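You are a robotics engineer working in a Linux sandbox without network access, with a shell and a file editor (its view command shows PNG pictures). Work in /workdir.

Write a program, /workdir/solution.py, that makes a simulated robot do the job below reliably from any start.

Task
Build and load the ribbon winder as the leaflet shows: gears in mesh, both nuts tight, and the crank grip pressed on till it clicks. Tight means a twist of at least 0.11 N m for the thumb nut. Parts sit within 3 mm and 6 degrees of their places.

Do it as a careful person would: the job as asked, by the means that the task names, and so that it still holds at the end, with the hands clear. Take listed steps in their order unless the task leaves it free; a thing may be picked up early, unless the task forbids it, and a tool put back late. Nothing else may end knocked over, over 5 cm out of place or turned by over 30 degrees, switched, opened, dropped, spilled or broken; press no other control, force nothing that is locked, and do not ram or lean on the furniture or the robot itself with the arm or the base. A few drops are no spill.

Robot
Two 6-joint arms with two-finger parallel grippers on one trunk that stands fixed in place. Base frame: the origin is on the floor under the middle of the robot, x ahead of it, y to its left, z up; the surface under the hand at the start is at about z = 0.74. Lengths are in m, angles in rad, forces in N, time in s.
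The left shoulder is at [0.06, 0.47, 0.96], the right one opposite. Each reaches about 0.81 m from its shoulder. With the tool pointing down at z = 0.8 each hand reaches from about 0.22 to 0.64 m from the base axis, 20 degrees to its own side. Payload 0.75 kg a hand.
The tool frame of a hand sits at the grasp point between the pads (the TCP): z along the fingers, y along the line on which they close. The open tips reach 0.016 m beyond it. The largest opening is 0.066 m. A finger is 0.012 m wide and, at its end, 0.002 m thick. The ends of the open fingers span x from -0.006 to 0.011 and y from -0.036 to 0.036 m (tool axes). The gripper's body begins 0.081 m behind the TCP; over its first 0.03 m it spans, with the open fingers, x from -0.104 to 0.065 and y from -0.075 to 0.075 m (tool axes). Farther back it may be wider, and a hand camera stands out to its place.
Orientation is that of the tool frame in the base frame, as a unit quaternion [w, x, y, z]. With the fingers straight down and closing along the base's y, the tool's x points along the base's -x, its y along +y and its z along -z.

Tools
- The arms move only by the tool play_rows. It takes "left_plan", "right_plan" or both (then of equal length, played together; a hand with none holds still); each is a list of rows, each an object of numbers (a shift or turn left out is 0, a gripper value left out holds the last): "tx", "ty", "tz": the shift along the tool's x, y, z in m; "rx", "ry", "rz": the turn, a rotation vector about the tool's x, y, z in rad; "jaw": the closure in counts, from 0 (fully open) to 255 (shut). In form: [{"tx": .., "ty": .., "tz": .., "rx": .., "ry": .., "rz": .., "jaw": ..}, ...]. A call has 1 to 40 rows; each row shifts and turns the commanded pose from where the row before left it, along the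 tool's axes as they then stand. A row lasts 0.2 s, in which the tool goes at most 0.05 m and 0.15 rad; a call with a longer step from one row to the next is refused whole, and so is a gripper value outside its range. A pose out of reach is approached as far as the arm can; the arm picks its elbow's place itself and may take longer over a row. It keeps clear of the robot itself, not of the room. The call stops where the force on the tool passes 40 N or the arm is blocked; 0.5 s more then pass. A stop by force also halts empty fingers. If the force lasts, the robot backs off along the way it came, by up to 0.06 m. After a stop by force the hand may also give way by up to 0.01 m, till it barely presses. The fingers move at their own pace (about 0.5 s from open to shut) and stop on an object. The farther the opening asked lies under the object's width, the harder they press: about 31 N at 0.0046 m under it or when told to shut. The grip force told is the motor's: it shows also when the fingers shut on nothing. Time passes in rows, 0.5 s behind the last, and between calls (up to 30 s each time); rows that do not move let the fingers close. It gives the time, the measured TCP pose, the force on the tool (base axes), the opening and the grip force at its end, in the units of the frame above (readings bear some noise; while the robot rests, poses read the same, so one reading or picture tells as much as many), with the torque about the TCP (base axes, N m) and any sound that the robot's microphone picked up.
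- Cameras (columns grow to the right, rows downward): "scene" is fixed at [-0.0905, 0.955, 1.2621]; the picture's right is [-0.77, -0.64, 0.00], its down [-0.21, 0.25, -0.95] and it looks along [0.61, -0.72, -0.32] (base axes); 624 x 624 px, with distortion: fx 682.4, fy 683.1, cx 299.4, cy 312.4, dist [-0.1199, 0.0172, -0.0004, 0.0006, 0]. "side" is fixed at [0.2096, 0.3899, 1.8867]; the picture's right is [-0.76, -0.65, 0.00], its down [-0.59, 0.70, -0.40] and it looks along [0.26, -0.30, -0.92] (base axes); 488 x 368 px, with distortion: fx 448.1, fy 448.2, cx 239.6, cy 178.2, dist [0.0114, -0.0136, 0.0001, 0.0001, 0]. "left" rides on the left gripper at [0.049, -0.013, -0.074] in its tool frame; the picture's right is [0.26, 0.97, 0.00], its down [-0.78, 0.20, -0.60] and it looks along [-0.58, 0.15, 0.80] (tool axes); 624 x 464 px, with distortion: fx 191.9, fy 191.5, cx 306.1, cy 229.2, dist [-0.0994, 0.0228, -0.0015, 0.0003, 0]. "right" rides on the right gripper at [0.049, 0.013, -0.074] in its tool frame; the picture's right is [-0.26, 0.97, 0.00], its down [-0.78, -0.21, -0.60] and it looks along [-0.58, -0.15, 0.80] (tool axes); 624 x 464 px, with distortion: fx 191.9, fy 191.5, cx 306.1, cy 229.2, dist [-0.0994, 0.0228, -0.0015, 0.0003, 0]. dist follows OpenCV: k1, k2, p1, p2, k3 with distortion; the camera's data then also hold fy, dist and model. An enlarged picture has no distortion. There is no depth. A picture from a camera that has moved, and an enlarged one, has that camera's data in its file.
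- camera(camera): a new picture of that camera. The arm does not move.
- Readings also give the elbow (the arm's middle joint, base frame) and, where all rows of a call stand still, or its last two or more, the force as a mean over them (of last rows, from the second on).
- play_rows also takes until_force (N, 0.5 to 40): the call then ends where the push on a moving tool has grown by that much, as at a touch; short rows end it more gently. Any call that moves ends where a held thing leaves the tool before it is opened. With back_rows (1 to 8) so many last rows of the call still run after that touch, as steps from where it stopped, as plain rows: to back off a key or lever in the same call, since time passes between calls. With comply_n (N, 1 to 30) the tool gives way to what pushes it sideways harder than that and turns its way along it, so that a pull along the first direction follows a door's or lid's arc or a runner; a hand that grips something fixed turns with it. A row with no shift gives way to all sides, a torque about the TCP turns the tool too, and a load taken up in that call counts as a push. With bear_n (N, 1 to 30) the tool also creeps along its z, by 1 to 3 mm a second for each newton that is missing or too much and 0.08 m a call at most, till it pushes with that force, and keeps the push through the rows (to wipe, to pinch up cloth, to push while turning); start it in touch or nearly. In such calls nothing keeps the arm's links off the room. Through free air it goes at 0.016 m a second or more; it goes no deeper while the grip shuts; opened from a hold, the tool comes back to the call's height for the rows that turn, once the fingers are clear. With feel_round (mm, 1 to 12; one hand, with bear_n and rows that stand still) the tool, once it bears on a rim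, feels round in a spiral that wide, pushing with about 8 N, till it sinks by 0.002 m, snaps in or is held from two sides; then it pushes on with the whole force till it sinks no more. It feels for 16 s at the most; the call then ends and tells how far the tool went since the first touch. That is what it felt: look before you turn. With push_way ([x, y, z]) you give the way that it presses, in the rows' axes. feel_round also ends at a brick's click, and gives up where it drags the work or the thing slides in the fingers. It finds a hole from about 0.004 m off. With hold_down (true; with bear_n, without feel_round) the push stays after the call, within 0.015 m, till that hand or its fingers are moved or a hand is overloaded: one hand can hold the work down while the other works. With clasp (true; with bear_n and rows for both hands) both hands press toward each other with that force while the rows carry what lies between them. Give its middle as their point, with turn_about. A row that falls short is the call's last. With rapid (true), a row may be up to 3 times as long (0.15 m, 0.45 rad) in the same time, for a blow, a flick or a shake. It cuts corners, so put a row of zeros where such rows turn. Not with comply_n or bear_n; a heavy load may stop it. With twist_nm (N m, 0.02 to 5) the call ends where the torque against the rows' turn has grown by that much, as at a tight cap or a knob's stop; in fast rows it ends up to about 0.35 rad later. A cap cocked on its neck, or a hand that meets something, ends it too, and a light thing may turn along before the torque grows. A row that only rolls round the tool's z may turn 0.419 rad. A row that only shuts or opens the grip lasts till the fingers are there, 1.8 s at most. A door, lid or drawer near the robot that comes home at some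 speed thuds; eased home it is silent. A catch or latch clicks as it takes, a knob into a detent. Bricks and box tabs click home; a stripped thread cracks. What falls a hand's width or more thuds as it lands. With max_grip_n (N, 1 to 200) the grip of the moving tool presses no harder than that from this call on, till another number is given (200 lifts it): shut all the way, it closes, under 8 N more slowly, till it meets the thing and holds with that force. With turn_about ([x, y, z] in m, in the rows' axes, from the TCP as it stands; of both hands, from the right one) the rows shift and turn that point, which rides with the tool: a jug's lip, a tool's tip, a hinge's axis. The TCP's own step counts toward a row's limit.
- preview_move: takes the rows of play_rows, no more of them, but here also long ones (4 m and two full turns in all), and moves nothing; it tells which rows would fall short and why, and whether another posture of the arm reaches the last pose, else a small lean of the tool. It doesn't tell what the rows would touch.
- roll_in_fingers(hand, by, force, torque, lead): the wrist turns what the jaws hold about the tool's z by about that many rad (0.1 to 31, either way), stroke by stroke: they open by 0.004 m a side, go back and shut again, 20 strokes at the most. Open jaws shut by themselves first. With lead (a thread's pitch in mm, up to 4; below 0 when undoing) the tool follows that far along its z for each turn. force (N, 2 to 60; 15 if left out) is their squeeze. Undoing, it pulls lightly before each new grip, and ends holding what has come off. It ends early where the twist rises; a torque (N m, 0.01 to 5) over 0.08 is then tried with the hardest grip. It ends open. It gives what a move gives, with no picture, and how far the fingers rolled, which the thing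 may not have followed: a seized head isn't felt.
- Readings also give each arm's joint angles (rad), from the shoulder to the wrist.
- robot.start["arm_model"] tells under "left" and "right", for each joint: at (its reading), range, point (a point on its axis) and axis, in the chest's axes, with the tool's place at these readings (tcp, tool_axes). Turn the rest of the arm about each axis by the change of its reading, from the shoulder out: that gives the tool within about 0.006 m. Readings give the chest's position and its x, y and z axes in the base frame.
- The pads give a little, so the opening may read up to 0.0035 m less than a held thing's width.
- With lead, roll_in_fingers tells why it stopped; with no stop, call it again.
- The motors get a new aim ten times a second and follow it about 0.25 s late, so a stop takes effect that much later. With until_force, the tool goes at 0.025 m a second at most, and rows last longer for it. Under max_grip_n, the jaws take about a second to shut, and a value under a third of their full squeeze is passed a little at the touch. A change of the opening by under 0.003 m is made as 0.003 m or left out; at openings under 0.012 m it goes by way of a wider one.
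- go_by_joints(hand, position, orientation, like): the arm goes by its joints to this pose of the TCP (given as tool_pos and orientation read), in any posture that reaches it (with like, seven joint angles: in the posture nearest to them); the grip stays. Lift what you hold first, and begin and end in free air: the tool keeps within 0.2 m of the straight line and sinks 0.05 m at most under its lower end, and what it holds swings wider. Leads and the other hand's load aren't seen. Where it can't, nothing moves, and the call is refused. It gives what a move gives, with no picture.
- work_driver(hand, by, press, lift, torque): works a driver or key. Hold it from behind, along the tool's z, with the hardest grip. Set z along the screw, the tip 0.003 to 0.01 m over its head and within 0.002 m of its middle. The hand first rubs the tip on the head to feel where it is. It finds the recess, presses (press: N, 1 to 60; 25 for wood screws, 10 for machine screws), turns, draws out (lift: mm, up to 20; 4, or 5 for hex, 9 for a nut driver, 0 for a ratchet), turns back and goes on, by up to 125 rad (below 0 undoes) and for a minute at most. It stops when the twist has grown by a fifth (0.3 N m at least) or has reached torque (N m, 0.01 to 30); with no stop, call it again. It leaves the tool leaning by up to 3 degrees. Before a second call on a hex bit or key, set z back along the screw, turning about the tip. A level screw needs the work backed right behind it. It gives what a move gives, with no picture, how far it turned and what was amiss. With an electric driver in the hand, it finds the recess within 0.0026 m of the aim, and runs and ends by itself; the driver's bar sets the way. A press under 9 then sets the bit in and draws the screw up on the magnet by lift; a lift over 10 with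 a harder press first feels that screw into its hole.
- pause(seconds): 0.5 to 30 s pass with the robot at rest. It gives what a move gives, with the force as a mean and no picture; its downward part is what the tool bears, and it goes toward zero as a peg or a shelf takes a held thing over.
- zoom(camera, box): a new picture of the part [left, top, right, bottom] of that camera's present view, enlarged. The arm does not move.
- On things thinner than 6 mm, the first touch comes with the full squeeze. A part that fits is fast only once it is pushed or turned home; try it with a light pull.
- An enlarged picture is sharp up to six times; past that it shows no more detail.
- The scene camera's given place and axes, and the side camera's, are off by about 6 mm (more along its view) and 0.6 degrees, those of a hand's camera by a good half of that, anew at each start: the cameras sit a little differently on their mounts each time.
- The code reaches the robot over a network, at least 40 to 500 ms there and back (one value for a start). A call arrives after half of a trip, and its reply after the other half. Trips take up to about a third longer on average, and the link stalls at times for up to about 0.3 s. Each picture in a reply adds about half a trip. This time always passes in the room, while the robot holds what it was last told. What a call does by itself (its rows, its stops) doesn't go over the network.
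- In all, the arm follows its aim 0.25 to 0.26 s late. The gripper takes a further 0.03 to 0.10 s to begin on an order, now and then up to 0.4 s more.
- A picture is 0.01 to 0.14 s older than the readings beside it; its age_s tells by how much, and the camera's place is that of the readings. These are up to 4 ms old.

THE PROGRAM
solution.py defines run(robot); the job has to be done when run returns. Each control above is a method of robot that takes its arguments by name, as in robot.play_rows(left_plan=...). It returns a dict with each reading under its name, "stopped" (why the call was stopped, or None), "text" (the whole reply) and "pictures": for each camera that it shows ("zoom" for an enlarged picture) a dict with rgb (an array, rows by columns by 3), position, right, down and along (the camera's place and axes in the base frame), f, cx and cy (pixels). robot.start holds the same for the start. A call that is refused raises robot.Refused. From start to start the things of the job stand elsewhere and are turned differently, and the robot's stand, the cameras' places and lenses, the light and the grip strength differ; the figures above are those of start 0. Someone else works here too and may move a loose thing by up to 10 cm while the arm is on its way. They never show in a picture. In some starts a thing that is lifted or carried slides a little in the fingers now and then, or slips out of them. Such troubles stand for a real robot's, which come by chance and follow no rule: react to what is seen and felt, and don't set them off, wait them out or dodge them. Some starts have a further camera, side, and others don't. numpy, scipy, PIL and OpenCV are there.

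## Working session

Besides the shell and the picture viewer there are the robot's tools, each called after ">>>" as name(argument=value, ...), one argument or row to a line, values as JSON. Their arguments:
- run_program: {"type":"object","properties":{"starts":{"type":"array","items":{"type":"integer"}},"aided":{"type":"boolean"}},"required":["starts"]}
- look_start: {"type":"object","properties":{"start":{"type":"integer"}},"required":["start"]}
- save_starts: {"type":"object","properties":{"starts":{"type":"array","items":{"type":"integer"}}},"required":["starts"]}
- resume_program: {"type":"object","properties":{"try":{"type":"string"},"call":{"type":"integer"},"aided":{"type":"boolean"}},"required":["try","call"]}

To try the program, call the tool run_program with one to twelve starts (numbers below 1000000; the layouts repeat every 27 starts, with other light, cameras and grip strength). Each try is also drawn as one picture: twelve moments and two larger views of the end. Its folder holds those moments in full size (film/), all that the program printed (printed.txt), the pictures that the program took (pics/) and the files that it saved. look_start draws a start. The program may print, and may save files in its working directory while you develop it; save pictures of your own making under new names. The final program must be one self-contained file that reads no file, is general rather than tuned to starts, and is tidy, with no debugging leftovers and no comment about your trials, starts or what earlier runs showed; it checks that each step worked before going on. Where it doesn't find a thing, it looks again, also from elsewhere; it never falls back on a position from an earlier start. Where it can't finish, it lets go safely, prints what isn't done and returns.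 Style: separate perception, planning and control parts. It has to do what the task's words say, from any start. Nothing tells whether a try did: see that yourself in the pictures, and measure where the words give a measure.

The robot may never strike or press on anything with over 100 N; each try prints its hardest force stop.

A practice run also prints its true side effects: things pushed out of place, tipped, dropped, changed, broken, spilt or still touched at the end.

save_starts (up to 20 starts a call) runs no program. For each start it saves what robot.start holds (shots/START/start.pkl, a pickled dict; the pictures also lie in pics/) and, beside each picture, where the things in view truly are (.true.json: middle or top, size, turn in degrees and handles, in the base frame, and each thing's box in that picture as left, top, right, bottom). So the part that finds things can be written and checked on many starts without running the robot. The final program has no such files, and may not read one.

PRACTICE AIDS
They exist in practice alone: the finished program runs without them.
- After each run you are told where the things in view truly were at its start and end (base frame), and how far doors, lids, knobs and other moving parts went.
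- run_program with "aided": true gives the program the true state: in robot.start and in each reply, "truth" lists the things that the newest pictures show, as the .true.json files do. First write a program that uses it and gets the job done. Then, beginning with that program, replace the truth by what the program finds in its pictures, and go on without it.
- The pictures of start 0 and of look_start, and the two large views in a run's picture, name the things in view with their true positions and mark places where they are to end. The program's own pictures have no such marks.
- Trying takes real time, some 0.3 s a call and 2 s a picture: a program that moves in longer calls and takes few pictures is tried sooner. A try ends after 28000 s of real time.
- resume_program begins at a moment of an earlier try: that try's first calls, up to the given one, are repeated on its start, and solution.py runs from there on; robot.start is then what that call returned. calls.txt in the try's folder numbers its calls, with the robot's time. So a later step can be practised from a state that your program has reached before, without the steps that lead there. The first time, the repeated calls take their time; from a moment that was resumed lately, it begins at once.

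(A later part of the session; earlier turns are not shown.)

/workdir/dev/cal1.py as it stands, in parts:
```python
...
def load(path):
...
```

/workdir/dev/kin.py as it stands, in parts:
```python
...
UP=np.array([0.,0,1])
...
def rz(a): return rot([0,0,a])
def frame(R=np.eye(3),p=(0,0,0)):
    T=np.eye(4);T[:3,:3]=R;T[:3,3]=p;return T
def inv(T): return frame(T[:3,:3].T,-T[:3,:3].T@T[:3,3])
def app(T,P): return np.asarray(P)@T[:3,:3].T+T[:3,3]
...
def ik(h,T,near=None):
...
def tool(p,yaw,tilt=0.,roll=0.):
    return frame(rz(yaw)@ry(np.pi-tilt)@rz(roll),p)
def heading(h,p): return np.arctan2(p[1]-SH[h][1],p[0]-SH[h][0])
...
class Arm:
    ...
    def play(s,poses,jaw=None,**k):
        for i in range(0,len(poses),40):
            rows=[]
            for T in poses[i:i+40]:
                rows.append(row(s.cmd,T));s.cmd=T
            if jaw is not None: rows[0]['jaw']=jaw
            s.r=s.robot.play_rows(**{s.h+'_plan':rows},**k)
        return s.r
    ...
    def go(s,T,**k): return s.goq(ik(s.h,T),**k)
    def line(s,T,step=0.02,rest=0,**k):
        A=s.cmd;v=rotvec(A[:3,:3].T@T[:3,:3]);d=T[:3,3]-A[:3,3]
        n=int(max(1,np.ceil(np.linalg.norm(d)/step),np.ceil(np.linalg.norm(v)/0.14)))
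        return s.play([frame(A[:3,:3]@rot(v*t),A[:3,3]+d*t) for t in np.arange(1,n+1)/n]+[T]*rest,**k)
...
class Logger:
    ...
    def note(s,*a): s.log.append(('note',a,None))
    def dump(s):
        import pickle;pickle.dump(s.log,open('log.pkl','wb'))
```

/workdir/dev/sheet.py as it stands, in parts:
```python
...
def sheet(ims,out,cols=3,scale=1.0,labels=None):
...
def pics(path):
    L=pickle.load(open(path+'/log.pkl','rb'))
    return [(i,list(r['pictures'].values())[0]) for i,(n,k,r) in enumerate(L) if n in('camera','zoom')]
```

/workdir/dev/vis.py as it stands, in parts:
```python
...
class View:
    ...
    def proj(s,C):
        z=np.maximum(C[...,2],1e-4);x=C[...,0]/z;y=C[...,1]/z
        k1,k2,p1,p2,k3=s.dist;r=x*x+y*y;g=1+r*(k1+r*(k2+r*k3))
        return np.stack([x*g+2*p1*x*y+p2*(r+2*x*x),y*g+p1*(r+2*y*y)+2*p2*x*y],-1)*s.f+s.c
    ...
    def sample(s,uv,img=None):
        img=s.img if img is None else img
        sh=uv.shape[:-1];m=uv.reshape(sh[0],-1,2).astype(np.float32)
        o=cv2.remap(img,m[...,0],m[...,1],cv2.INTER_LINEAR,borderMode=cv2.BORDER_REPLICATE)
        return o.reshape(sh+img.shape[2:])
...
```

View /tmp/a.png

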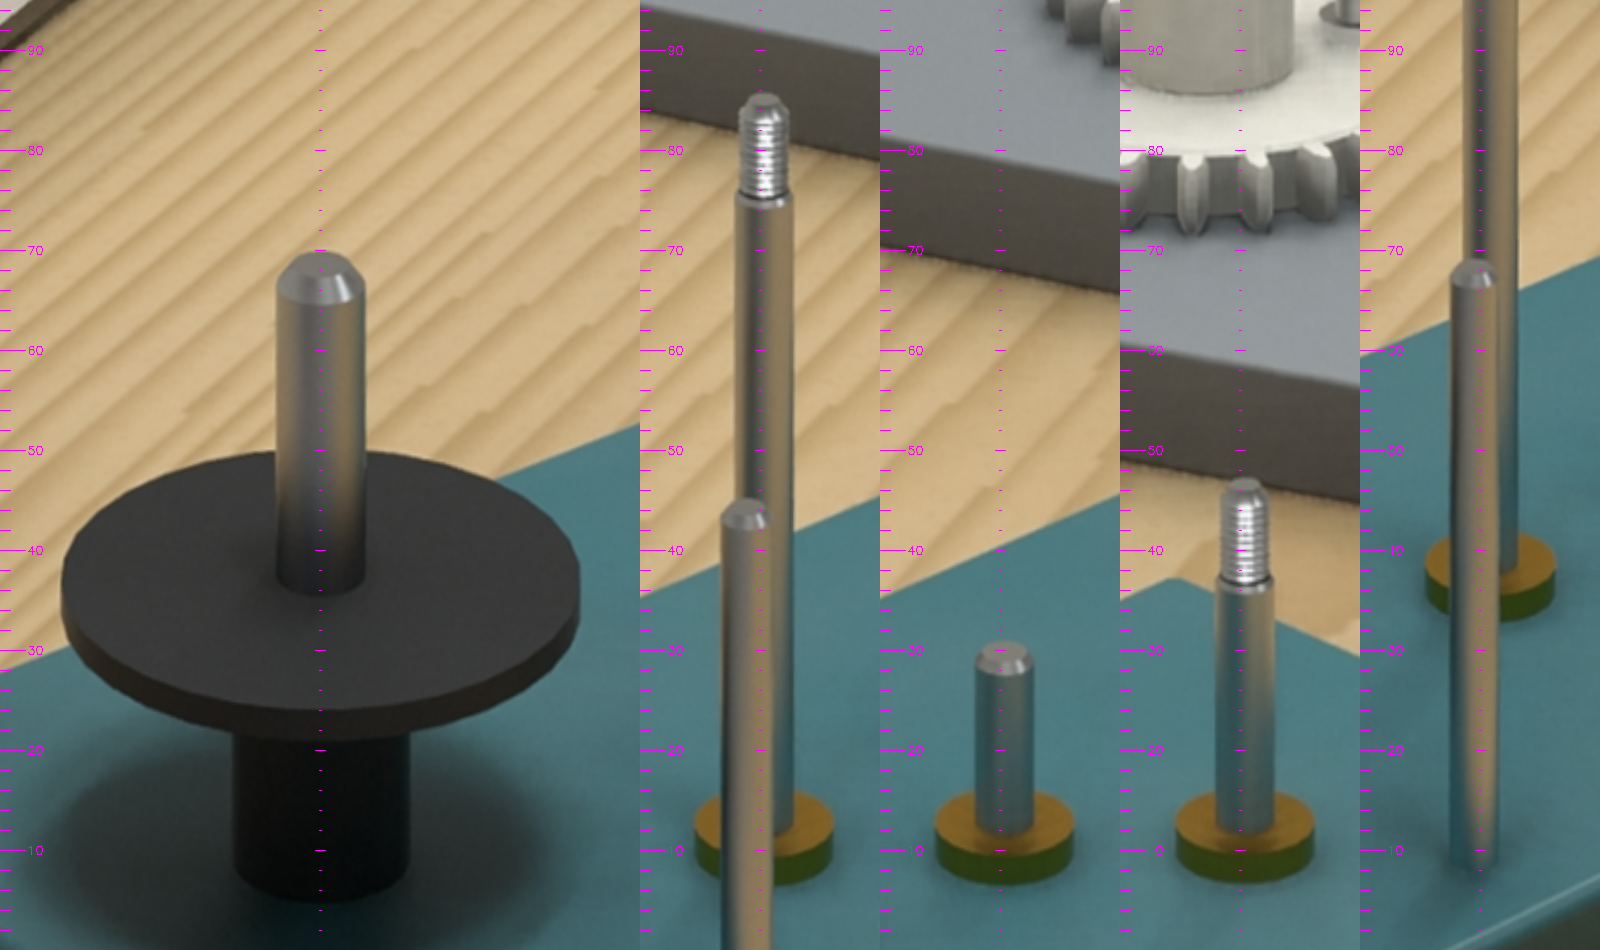

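View /tmp/b.png

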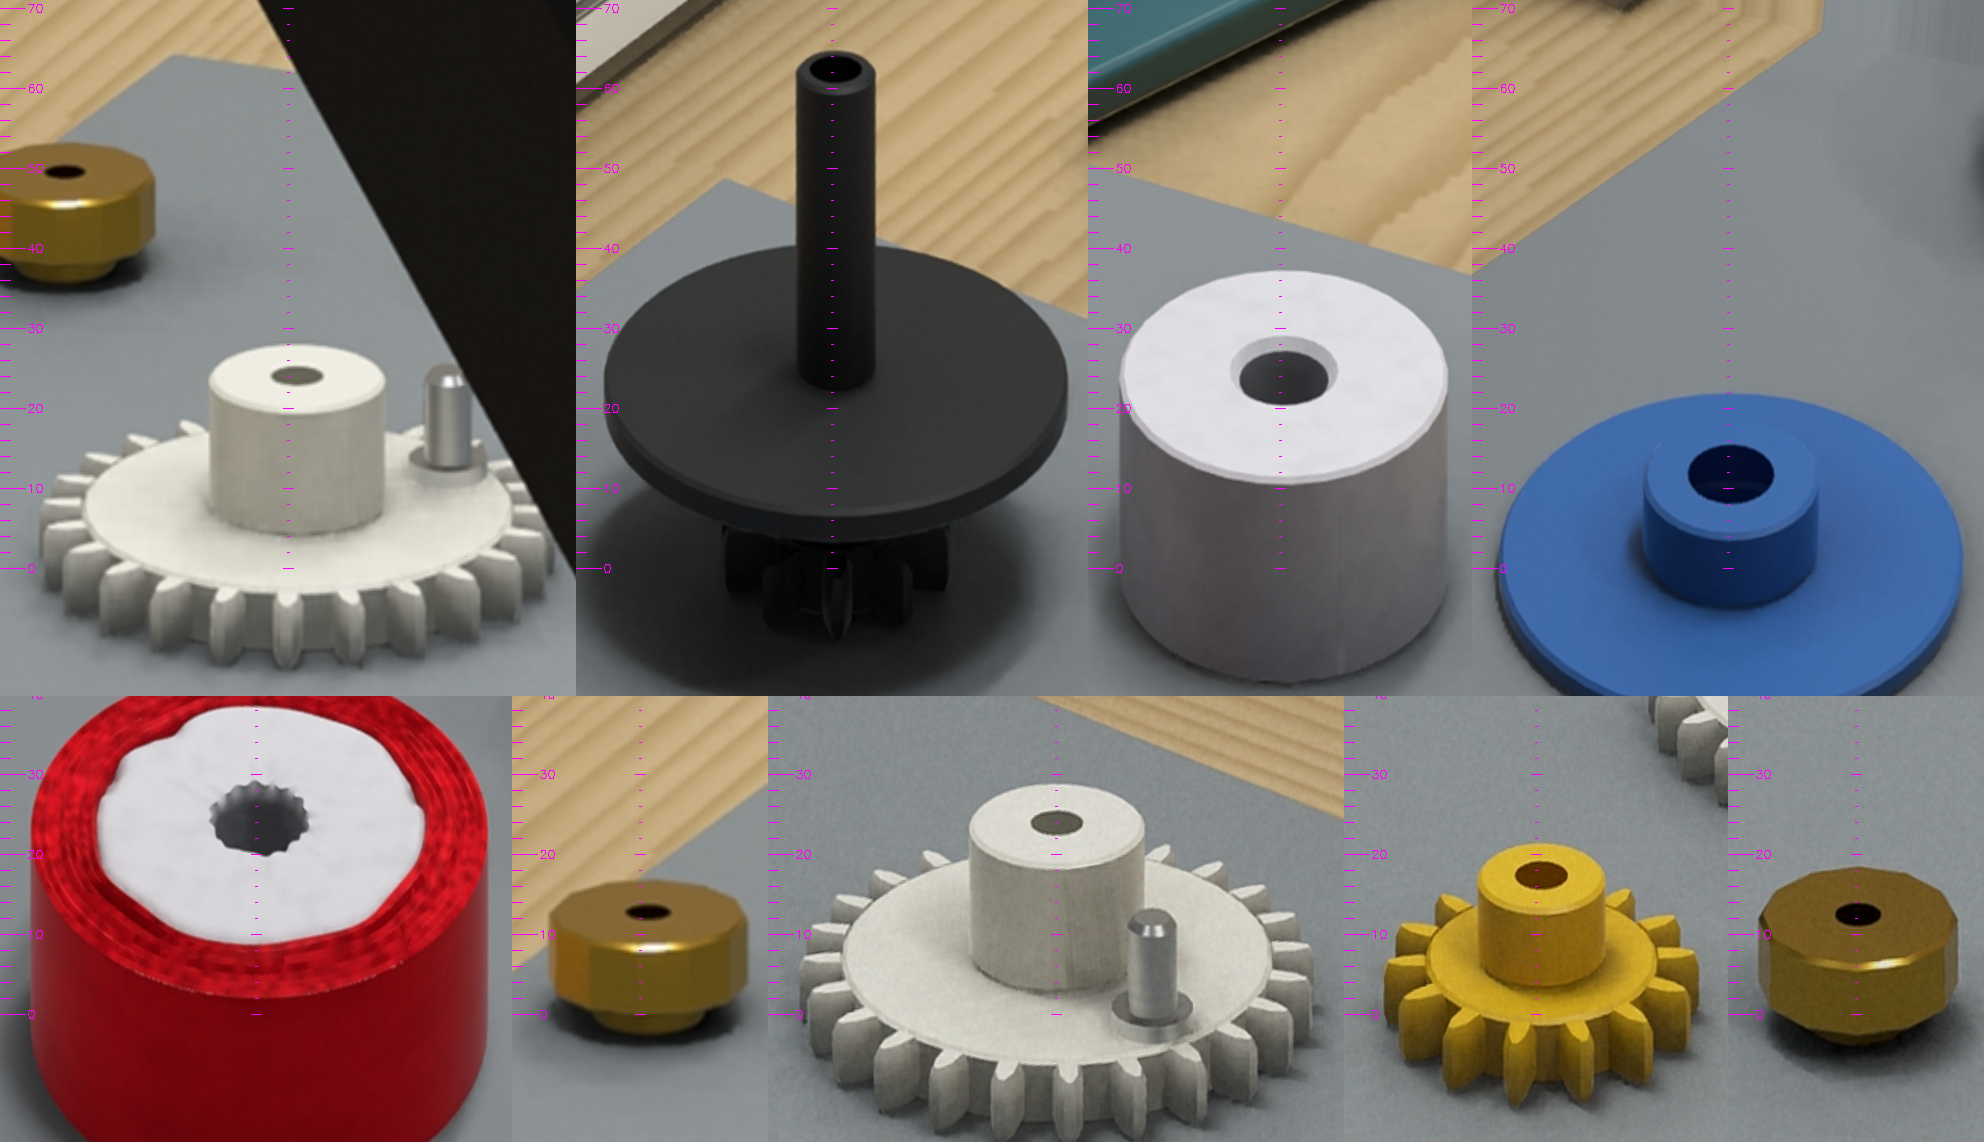

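```bash
cd /workdir; cat > dev/e4.py <<'EOF'
def run(robot):
    robot=Logger(robot)
    try:
        A=Arm(robot,'right');B=Arm(robot,'left')
        A.go(tool([0.3,-0.45,1.1],0))
        v=View(robot.start['pictures']['scene'])
        p=np.array([0.40,0.17,0.98]);d=p-[0,0,-0.04]-v.T[:3,3];d/=np.linalg.norm(d)
        e=np.cross(UP,d);e/=np.linalg.norm(e);z=-np.cross(d,e)
        for k,(x,jaw) in enumerate(((-d,0),(e,0),(-d,255))):
            T=frame(np.array([x,np.cross(z,x),z]).T,p);print(ik('left',T))
            B.go(T,rest=4,jaw=jaw)
            for c,w in ((p-z*0.03,70),(p-z*0.1,200)):
                u=v.proj(app(inv(v.T),c));u=np.clip(u,w,624-w);robot.note(B.T)
                robot.zoom(camera='scene',box=[int(u[0]-w),int(u[1]-w),int(u[0]+w),int(u[1]+w)])
        B.go(tool([0.3,0.45,1.1],0))
        t=[t for t in robot.start['truth'] if t['name']=='winder base'][0]
        c=np.array(t['centre']);hd=heading('right',c);F=frame(rz(np.radians(t['yaw'])),[*c[:2],0.74])
        s=app(F,[-0.006,0,0.06]);e=rz(hd)[:,1]
        A.go(tool(s+[0,0,0.08]-e*0.035,hd,0.5),jaw=255)
        A.line(tool(s-e*0.035,hd,0.5),rest=3)
        for i in range(6):
            r=A.line(tool(s+e*(i-2)*0.01,hd,0.5),step=0.004,rest=2);print(r['right_wrist_force'],r['stopped'],A.T[:3,3]-A.cmd[:3,3])
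        A.line(tool(s+[0,0,0.08],hd,0.5))
        r=robot.camera(camera='scene')
    finally: robot.dump()
EOF
(cat dev/kin.py; grep -v 'from kin' dev/vis.py; cat dev/e4.py) > solution.py
```

```text
(no output)
```

>>> run_program(
  starts=[13],
  aided=true,
)

```text
start 13: the program ran to its end; ended at 34 s after 21 calls; force stops 0; side effects: none; picture: runs/006_start13/film.png
truly, at the start (base frame, m): winder base middle [0.571, -0.068, 0.783], turned -114.0 degrees; large gear middle [0.607, -0.294, 0.766], turned -132.0 degrees; small gear middle [0.602, -0.399, 0.763], turned 84.0 degrees; geared spindle middle [0.62, 0.14, 0.785], turned -90.0 degrees; empty core middle [0.495, 0.14, 0.766], turned -90.0 degrees; top flange middle [0.62, 0.245, 0.76], turned -90.0 degrees; supply roll middle [0.514, 0.226, 0.766], turned 131.0 degrees; thumb nut middle [0.674, -0.382, 0.76], turned -28.0 degrees; thumb nut middle [0.55, -0.364, 0.76], turned -86.0 degrees; crank grip middle [0.583, -0.501, 0.747], turned 163.0 degrees; spool board middle [0.555, 0.19, 0.747], turned -90.0 degrees; gear board middle [0.568, -0.349, 0.747], turned -93.0 degrees
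truly, at the end (base frame, m): winder base middle [0.563, -0.057, 0.783], turned -109.0 degrees; large gear middle [0.607, -0.294, 0.766], turned -132.0 degrees; small gear middle [0.602, -0.399, 0.763], turned 84.0 degrees; geared spindle middle [0.62, 0.14, 0.785], turned -90.0 degrees; empty core middle [0.495, 0.14, 0.766], turned -90.0 degrees; top flange middle [0.62, 0.245, 0.76], turned -90.0 degrees; supply roll middle [0.514, 0.226, 0.766], turned 131.0 degrees; thumb nut middle [0.674, -0.382, 0.76], turned -28.0 degrees; thumb nut middle [0.55, -0.364, 0.76], turned -86.0 degrees; crank grip middle [0.583, -0.501, 0.747], turned 163.0 degrees; winder leaflet middle [0.827, -0.058, 0.873], turned -88.0 degrees; spool board middle [0.555, 0.19, 0.747], turned -90.0 degrees; gear board middle [0.568, -0.349, 0.747], turned -93.0 degrees
[-0.77624787  0.51273981  1.12201771  0.1229539   1.74002712  0.48936545]
[-0.77624787  0.51273981  1.12201771  0.1229539   1.74002712  2.06016178]
[-0.77624787  0.51273981  1.12201771  0.1229539   1.74002712  0.48936545]
[1.2, -0.8, 1.6] None [ 0.00129364 -0.00046238  0.0021    ]
[3.4, -0.6, 4.4] None [ 0.00517661 -0.00552183  0.0015    ]
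[2.1, -5.2, 5.3] None [ 0.01135958 -0.01348127  0.0014    ]
[0.4, -12.4, 5.7] None [ 0.01764255 -0.02144072  0.0014    ]
[1.2, -15.4, 6.6] None [ 0.02372552 -0.02950016  0.0015    ]
[2.8, -13.9, 5.0] None [ 0.02170849 -0.02565961  0.0026    ]
```

```bash
cd /workdir; python3 - <<'EOF'
import sys; sys.path.insert(0,'/workdir/dev')
from vis import *; from sheet import *
L=pickle.load(open('/workdir/runs/006_start13/log.pkl','rb'))
out=[]
for k,(i,p) in enumerate(pics('/workdir/runs/006_start13')[:6]):
    v=View(p);T=L[i-1][1][0];w,s=((0.06,5),(0.15,2))[k%2];z0=(-0.09,-0.25)[k%2]
    a=np.arange(-w,w,1e-3/s);b=np.arange(z0,z0+2*w,1e-3/s)
    e=np.array([1,0,0]) if k//2==1 else np.array([0,1,0])
    P=a[None,:,None]*e+b[:,None,None]*UP
    im=(255*(v.sample(v.proj(app(inv(v.T)@T,P)))/255)**0.6).astype(np.uint8)
    st=10 if k%2==0 else 20
    for x in range(-300,300,st):
        for z in range(-300,300,st):
            cv2.circle(im,(int((x+w*1000)*s),int((z-z0*1000)*s)),3 if x==0 or z==0 else 1,(255,0,255),-1)
    out.append(im)
sheet([out[i] for i in(0,2,4,1,3,5)],'/tmp/a.png',3)
EOF
```

```text
(no output)
```

View /tmp/a.png

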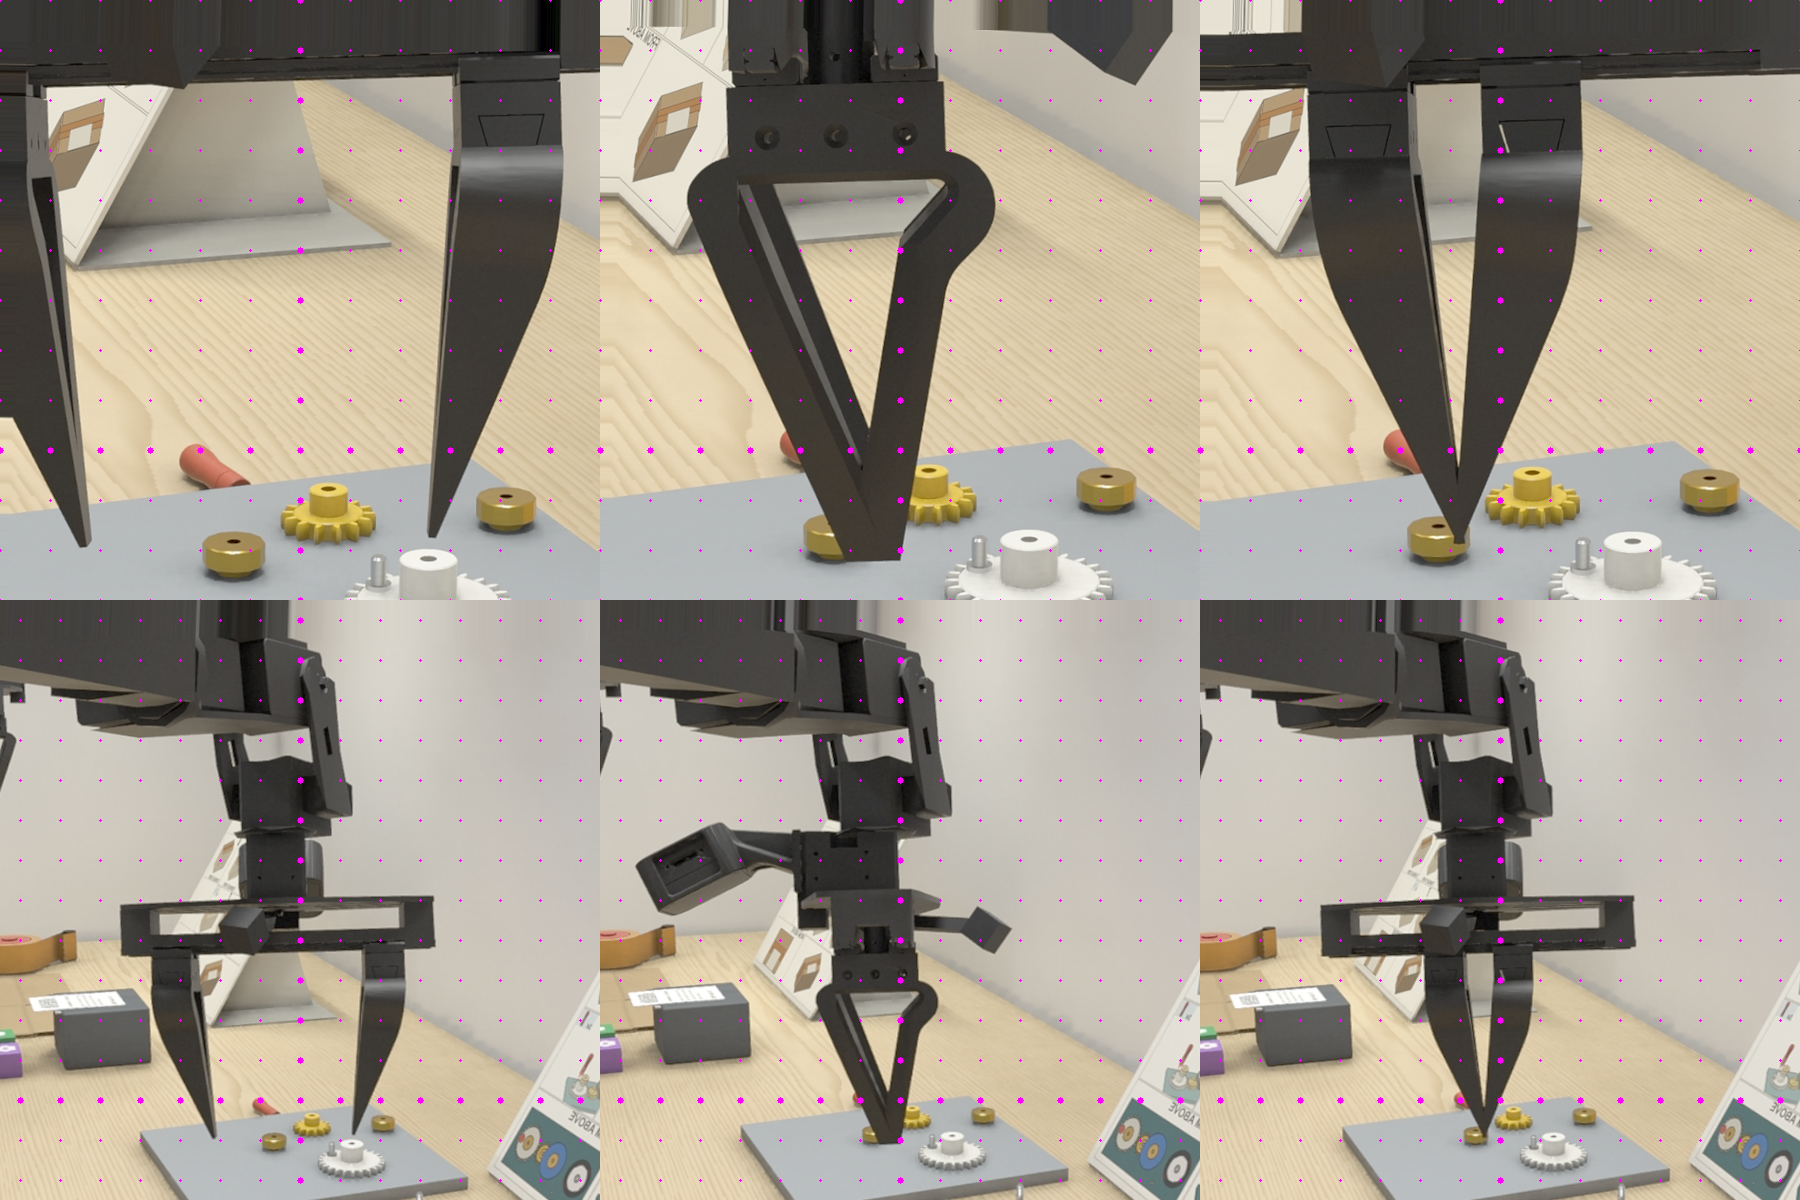

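```bash
cd /workdir; cat > dev/e5.py <<'EOF'
SURVEY=[((0.34,0.30,1.00),0,0),((0.42,0.33,1.00),0,25),((0.52,0.38,0.97),0,25),((0.50,0.38,0.98),85,10),((0.50,0.17,0.98),-60,5),((0.45,0.10,0.97),10,25),((0.36,0.12,0.98),55,10)]
def run(robot):
    robot=Logger(robot)
    try:
        arms={h:Arm(robot,h) for h in('left','right')}
        arms['left'].go(tool([0.3,0.45,1.02],0))
        for h,sg in (('right',-1),('left',1)):
            A=arms[h]
            for p,yaw,tilt in SURVEY:
                T=tool([p[0],sg*p[1],p[2]],-sg*np.radians(yaw),np.radians(tilt))
                A.go(T,rest=2);robot.note('survey',h);robot.camera(camera=h)
            A.go(tool([0.27,sg*0.2,0.9],0,-0.2),rest=2)
            for jaw in (0,128,230):
                A.play([A.cmd]*5,jaw=jaw);robot.note('finger',h);robot.zoom(camera=h,box=[180,140,440,333])
            A.go(tool([0.3,sg*0.45,1.02],0),jaw=0)
    finally: robot.dump()
EOF
python3 - <<'EOF'
import sys; sys.path.insert(0,'/workdir/dev')
from kin import *
exec(open('/workdir/dev/e5.py').read())
for p,yaw,tilt in SURVEY+[((.27,.2,.9),0,-12)]: print(ik('right',tool([p[0],-p[1],p[2]],np.radians(yaw),np.radians(tilt))))
EOF
(cat dev/kin.py; cat dev/e5.py) > solution.py
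```

```text
[ 5.45655055e-01 -8.42717080e-02  1.87102846e+00 -6.50679520e-17
  1.35483590e+00  5.45655055e-01]
[ 0.47000867 -0.1280899   1.98343403 -0.24544525  0.90706287  0.58456818]
[ 0.23518055  0.14406473  1.75699797 -0.13518088  0.81936631  0.30643087]
[ 0.12622972  0.29689081  1.45034011  0.17442412  1.36016722 -1.39093349]
[ 0.63091951  0.67856623  0.81529191 -0.08708566  1.65678012  1.67102629]
[ 0.85844395  0.41355057  1.35727187 -0.3136812   1.04590152  0.79742973]
[ 0.85423355  0.25004779  1.51923953  0.01966637  1.19879243 -0.11125261]
[0.8208183  0.16831905 1.92751129 0.16432596 1.19430469 0.74890045]
```

```bash
cd /workdir; ls -la . dev src runs; cat dev/kin.py; cat dev/e5.py
```

```text
.:
total 40
drwxr-xr-x  8 agent agent 4096 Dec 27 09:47 .
drwxr-xr-x 22 root  root  4096 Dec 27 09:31 ..
drwxr-xr-x  2 agent agent 4096 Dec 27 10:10 dev
drwxr-xr-x  2 agent agent 4096 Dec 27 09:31 pics
drwxr-xr-x 11 agent agent 4096 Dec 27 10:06 runs
drwxr-xr-x 22 agent agent 4096 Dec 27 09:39 shots
-rw-r--r--  1 agent agent 5079 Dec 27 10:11 solution.py
drwxr-xr-x  2 agent agent 4096 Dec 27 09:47 src
drwxr-xr-x  3 agent agent 4096 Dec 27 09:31 start0

dev:
total 56
drwxr-xr-x 2 agent agent 4096 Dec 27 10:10 .
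drwxr-xr-x 8 agent agent 4096 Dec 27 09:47 ..
-rw-r--r-- 1 agent agent 3505 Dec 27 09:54 cal1.py
-rw-r--r-- 1 agent agent 2508 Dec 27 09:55 cal2.py
-rw-r--r-- 1 agent agent 1210 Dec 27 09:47 e2.py
-rw-r--r-- 1 agent agent 1230 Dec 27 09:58 e3.py
-rw-r--r-- 1 agent agent 1363 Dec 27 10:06 e4.py
-rw-r--r-- 1 agent agent  875 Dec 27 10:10 e5.py
-rw-r--r-- 1 agent agent 2620 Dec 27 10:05 geo.py
-rw-r--r-- 1 agent agent 1320 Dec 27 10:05 geo2.py
-rw-r--r-- 1 agent agent 4204 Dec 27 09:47 kin.py
-rw-r--r-- 1 agent agent  788 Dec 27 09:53 sheet.py
-rw-r--r-- 1 agent agent 1480 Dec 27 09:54 vis.py

runs:
total 44
drwxr-xr-x 11 agent agent 4096 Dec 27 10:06 .
drwxr-xr-x  8 agent agent 4096 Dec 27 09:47 ..
drwxr-xr-x  4 agent agent 4096 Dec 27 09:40 002_start0
drwxr-xr-x  4 agent agent 4096 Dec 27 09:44 003_start0
drwxr-xr-x  4 agent agent 4096 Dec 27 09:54 004_start1
drwxr-xr-x  4 agent agent 4096 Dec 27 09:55 004_start6
drwxr-xr-x  4 agent agent 4096 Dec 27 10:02 005_start13
drwxr-xr-x  4 agent agent 4096 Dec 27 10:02 005_start3
drwxr-xr-x  4 agent agent 4096 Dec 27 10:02 005_start6
drwxr-xr-x  4 agent agent 4096 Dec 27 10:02 005_start7
drwxr-xr-x  4 agent agent 4096 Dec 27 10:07 006_start13

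src:
total 8
drwxr-xr-x 2 agent agent 4096 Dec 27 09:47 .
drwxr-xr-x 8 agent agent 4096 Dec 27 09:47 ..
import numpy as np
from scipy.spatial.transform import Rotation
UP=np.array([0.,0,1])
def rot(v): return Rotation.from_rotvec(np.asarray(v,float)).as_matrix()
def rotvec(R): return Rotation.from_matrix(R).as_rotvec()
def rx(a): return rot([a,0,0])
def ry(a): return rot([0,a,0])
def rz(a): return rot([0,0,a])
def frame(R=np.eye(3),p=(0,0,0)):
    T=np.eye(4);T[:3,:3]=R;T[:3,3]=p;return T
def inv(T): return frame(T[:3,:3].T,-T[:3,:3].T@T[:3,3])
def app(T,P): return np.asarray(P)@T[:3,:3].T+T[:3,3]
def wrap(a): return (a+np.pi)%(2*np.pi)-np.pi
SH={'left':np.array([0.06,0.47,0.96]),'right':np.array([0.06,-0.47,0.96])}
SG={'left':np.array([-1,1,1,-1,1,-1.]),'right':np.ones(6)}
LIM=np.array([[-3.05,3.05],[-1.81,1.22],[0.035,3.1],[-3.05,3.05],[-1.83,2.19],[-3.05,3.05]])
LH=0.1997
def chain(h,q):
    "q unmirrored; returns frames after each joint and tool"
    T=frame(rz(q[0]),SH[h]);F=[T]
    T=T@frame(ry(q[1]));F.append(T)
    T=T@frame(ry(q[2]),[0.06,0,0.3]);F.append(T)
    T=T@frame(rz(q[3]),[0,0,0.2]);F.append(T)
    T=T@frame(ry(q[4]),[0,0,0.1]);F.append(T)
    T=T@frame(rz(q[5]),[0,0,LH]);F.append(T)
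    return F
def fk(h,q): return chain(h,q)[-1]
AX=[2,1,1,2,1,2]
def jac(h,q):
    F=chain(h,q);p=F[-1][:3,3]
    return np.array([np.r_[np.cross(f[:3,a],p-f[:3,3]),f[:3,a]] for f,a in zip(F,AX)]).T
def ik(h,T,near=None):
    w=T[:3,3]-LH*T[:3,2]-SH[h]
    q0=np.arctan2(w[1],w[0]);r=np.hypot(w[0],w[1]);d=np.linalg.norm(w)
    a,b=np.hypot(0.06,0.3),0.3;off=np.arctan2(0.06,0.3)
    c=(d*d-a*a-b*b)/(2*a*b)
    if abs(c)>1: return None
    e=np.arccos(c)
    q1=np.arctan2(r,w[2])-np.arctan2(b*np.sin(e),a+b*np.cos(e))-off
    q2=e+off
    M=(rz(q0)@ry(q1+q2)).T@T[:3,:3]
    q4=np.arccos(np.clip(M[2,2],-1,1));q3=np.arctan2(M[1,2],M[0,2]);q5=np.arctan2(M[2,1],-M[2,0])
    c=[np.array([q0,q1,q2,q3,q4,q5]),np.array([q0,q1,q2,wrap(q3+np.pi),-q4,wrap(q5+np.pi)])]
    if near is None: return min(c,key=lambda q:abs(q[3]))
    return min(c,key=lambda q:abs(q[3]-near[3]))
def joints(r,h): return np.array(r[h+'_joint angles'])[[0,1,3,4,5,6]]*SG[h]
def read_pose(r,h):
    q=r[h+'_orientation'];return frame(Rotation.from_quat([q[1],q[2],q[3],q[0]]).as_matrix(),r[h+'_tool_pos'])
def tool(p,yaw,tilt=0.,roll=0.):
    return frame(rz(yaw)@ry(np.pi-tilt)@rz(roll),p)
def heading(h,p): return np.arctan2(p[1]-SH[h][1],p[0]-SH[h][0])
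def row(A,B):
    D=inv(A)@B;v=rotvec(D[:3,:3])
    return dict(zip(('tx','ty','tz','rx','ry','rz'),map(float,np.r_[D[:3,3],v])))
class Arm:
    def __init__(s,robot,h):
        s.robot=robot;s.h=h;s.r=robot.start
        s.cmd=fk(h,np.array(robot.start['arm_model'][h]['at'])[[0,1,3,4,5,6]]*SG[h]) if 'arm_model' in robot.start else read_pose(robot.start,h)
    def play(s,poses,jaw=None,**k):
        for i in range(0,len(poses),40):
            rows=[]
            for T in poses[i:i+40]:
                rows.append(row(s.cmd,T));s.cmd=T
            if jaw is not None: rows[0]['jaw']=jaw
            s.r=s.robot.play_rows(**{s.h+'_plan':rows},**k)
        return s.r
    def goq(s,q,rest=0,**k):
        q0=ik(s.h,s.cmd);n=1
        while True:
            P=[fk(s.h,q0+(q-q0)*t) for t in np.arange(1,n+1)/n]
            if all(np.linalg.norm((inv(a)@b)[:3,3])<0.04 and np.linalg.norm(rotvec((inv(a)@b)[:3,:3]))<0.14 for a,b in zip([s.cmd]+P,P)): break
            n+=1
        return s.play(P+[P[-1]]*rest,**k)
    def go(s,T,**k): return s.goq(ik(s.h,T),**k)
    def line(s,T,step=0.02,rest=0,**k):
        A=s.cmd;v=rotvec(A[:3,:3].T@T[:3,:3]);d=T[:3,3]-A[:3,3]
        n=int(max(1,np.ceil(np.linalg.norm(d)/step),np.ceil(np.linalg.norm(v)/0.14)))
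        return s.play([frame(A[:3,:3]@rot(v*t),A[:3,3]+d*t) for t in np.arange(1,n+1)/n]+[T]*rest,**k)
    @property
    def T(s): return read_pose(s.r,s.h)
    @property
    def q(s): return joints(s.r,s.h)
class Logger:
    def __init__(s,robot):
        s._r=robot;s.start=robot.start;s.Refused=robot.Refused;s.log=[('start',{},robot.start)]
    def __getattr__(s,n):
        def f(**k):
            r=getattr(s._r,n)(**k);s.log.append((n,k,r));return r
        return f
    def note(s,*a): s.log.append(('note',a,None))
    def dump(s):
        import pickle;pickle.dump(s.log,open('log.pkl','wb'))
SURVEY=[((0.34,0.30,1.00),0,0),((0.42,0.33,1.00),0,25),((0.52,0.38,0.97),0,25),((0.50,0.38,0.98),85,10),((0.50,0.17,0.98),-60,5),((0.45,0.10,0.97),10,25),((0.36,0.12,0.98),55,10)]
def run(robot):
    robot=Logger(robot)
    try:
        arms={h:Arm(robot,h) for h in('left','right')}
        arms['left'].go(tool([0.3,0.45,1.02],0))
        for h,sg in (('right',-1),('left',1)):
            A=arms[h]
            for p,yaw,tilt in SURVEY:
                T=tool([p[0],sg*p[1],p[2]],-sg*np.radians(yaw),np.radians(tilt))
                A.go(T,rest=2);robot.note('survey',h);robot.camera(camera=h)
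            A.go(tool([0.27,sg*0.2,0.9],0,-0.2),rest=2)
            for jaw in (0,128,230):
                A.play([A.cmd]*5,jaw=jaw);robot.note('finger',h);robot.zoom(camera=h,box=[180,140,440,333])
            A.go(tool([0.3,sg*0.45,1.02],0),jaw=0)
    finally: robot.dump()
```

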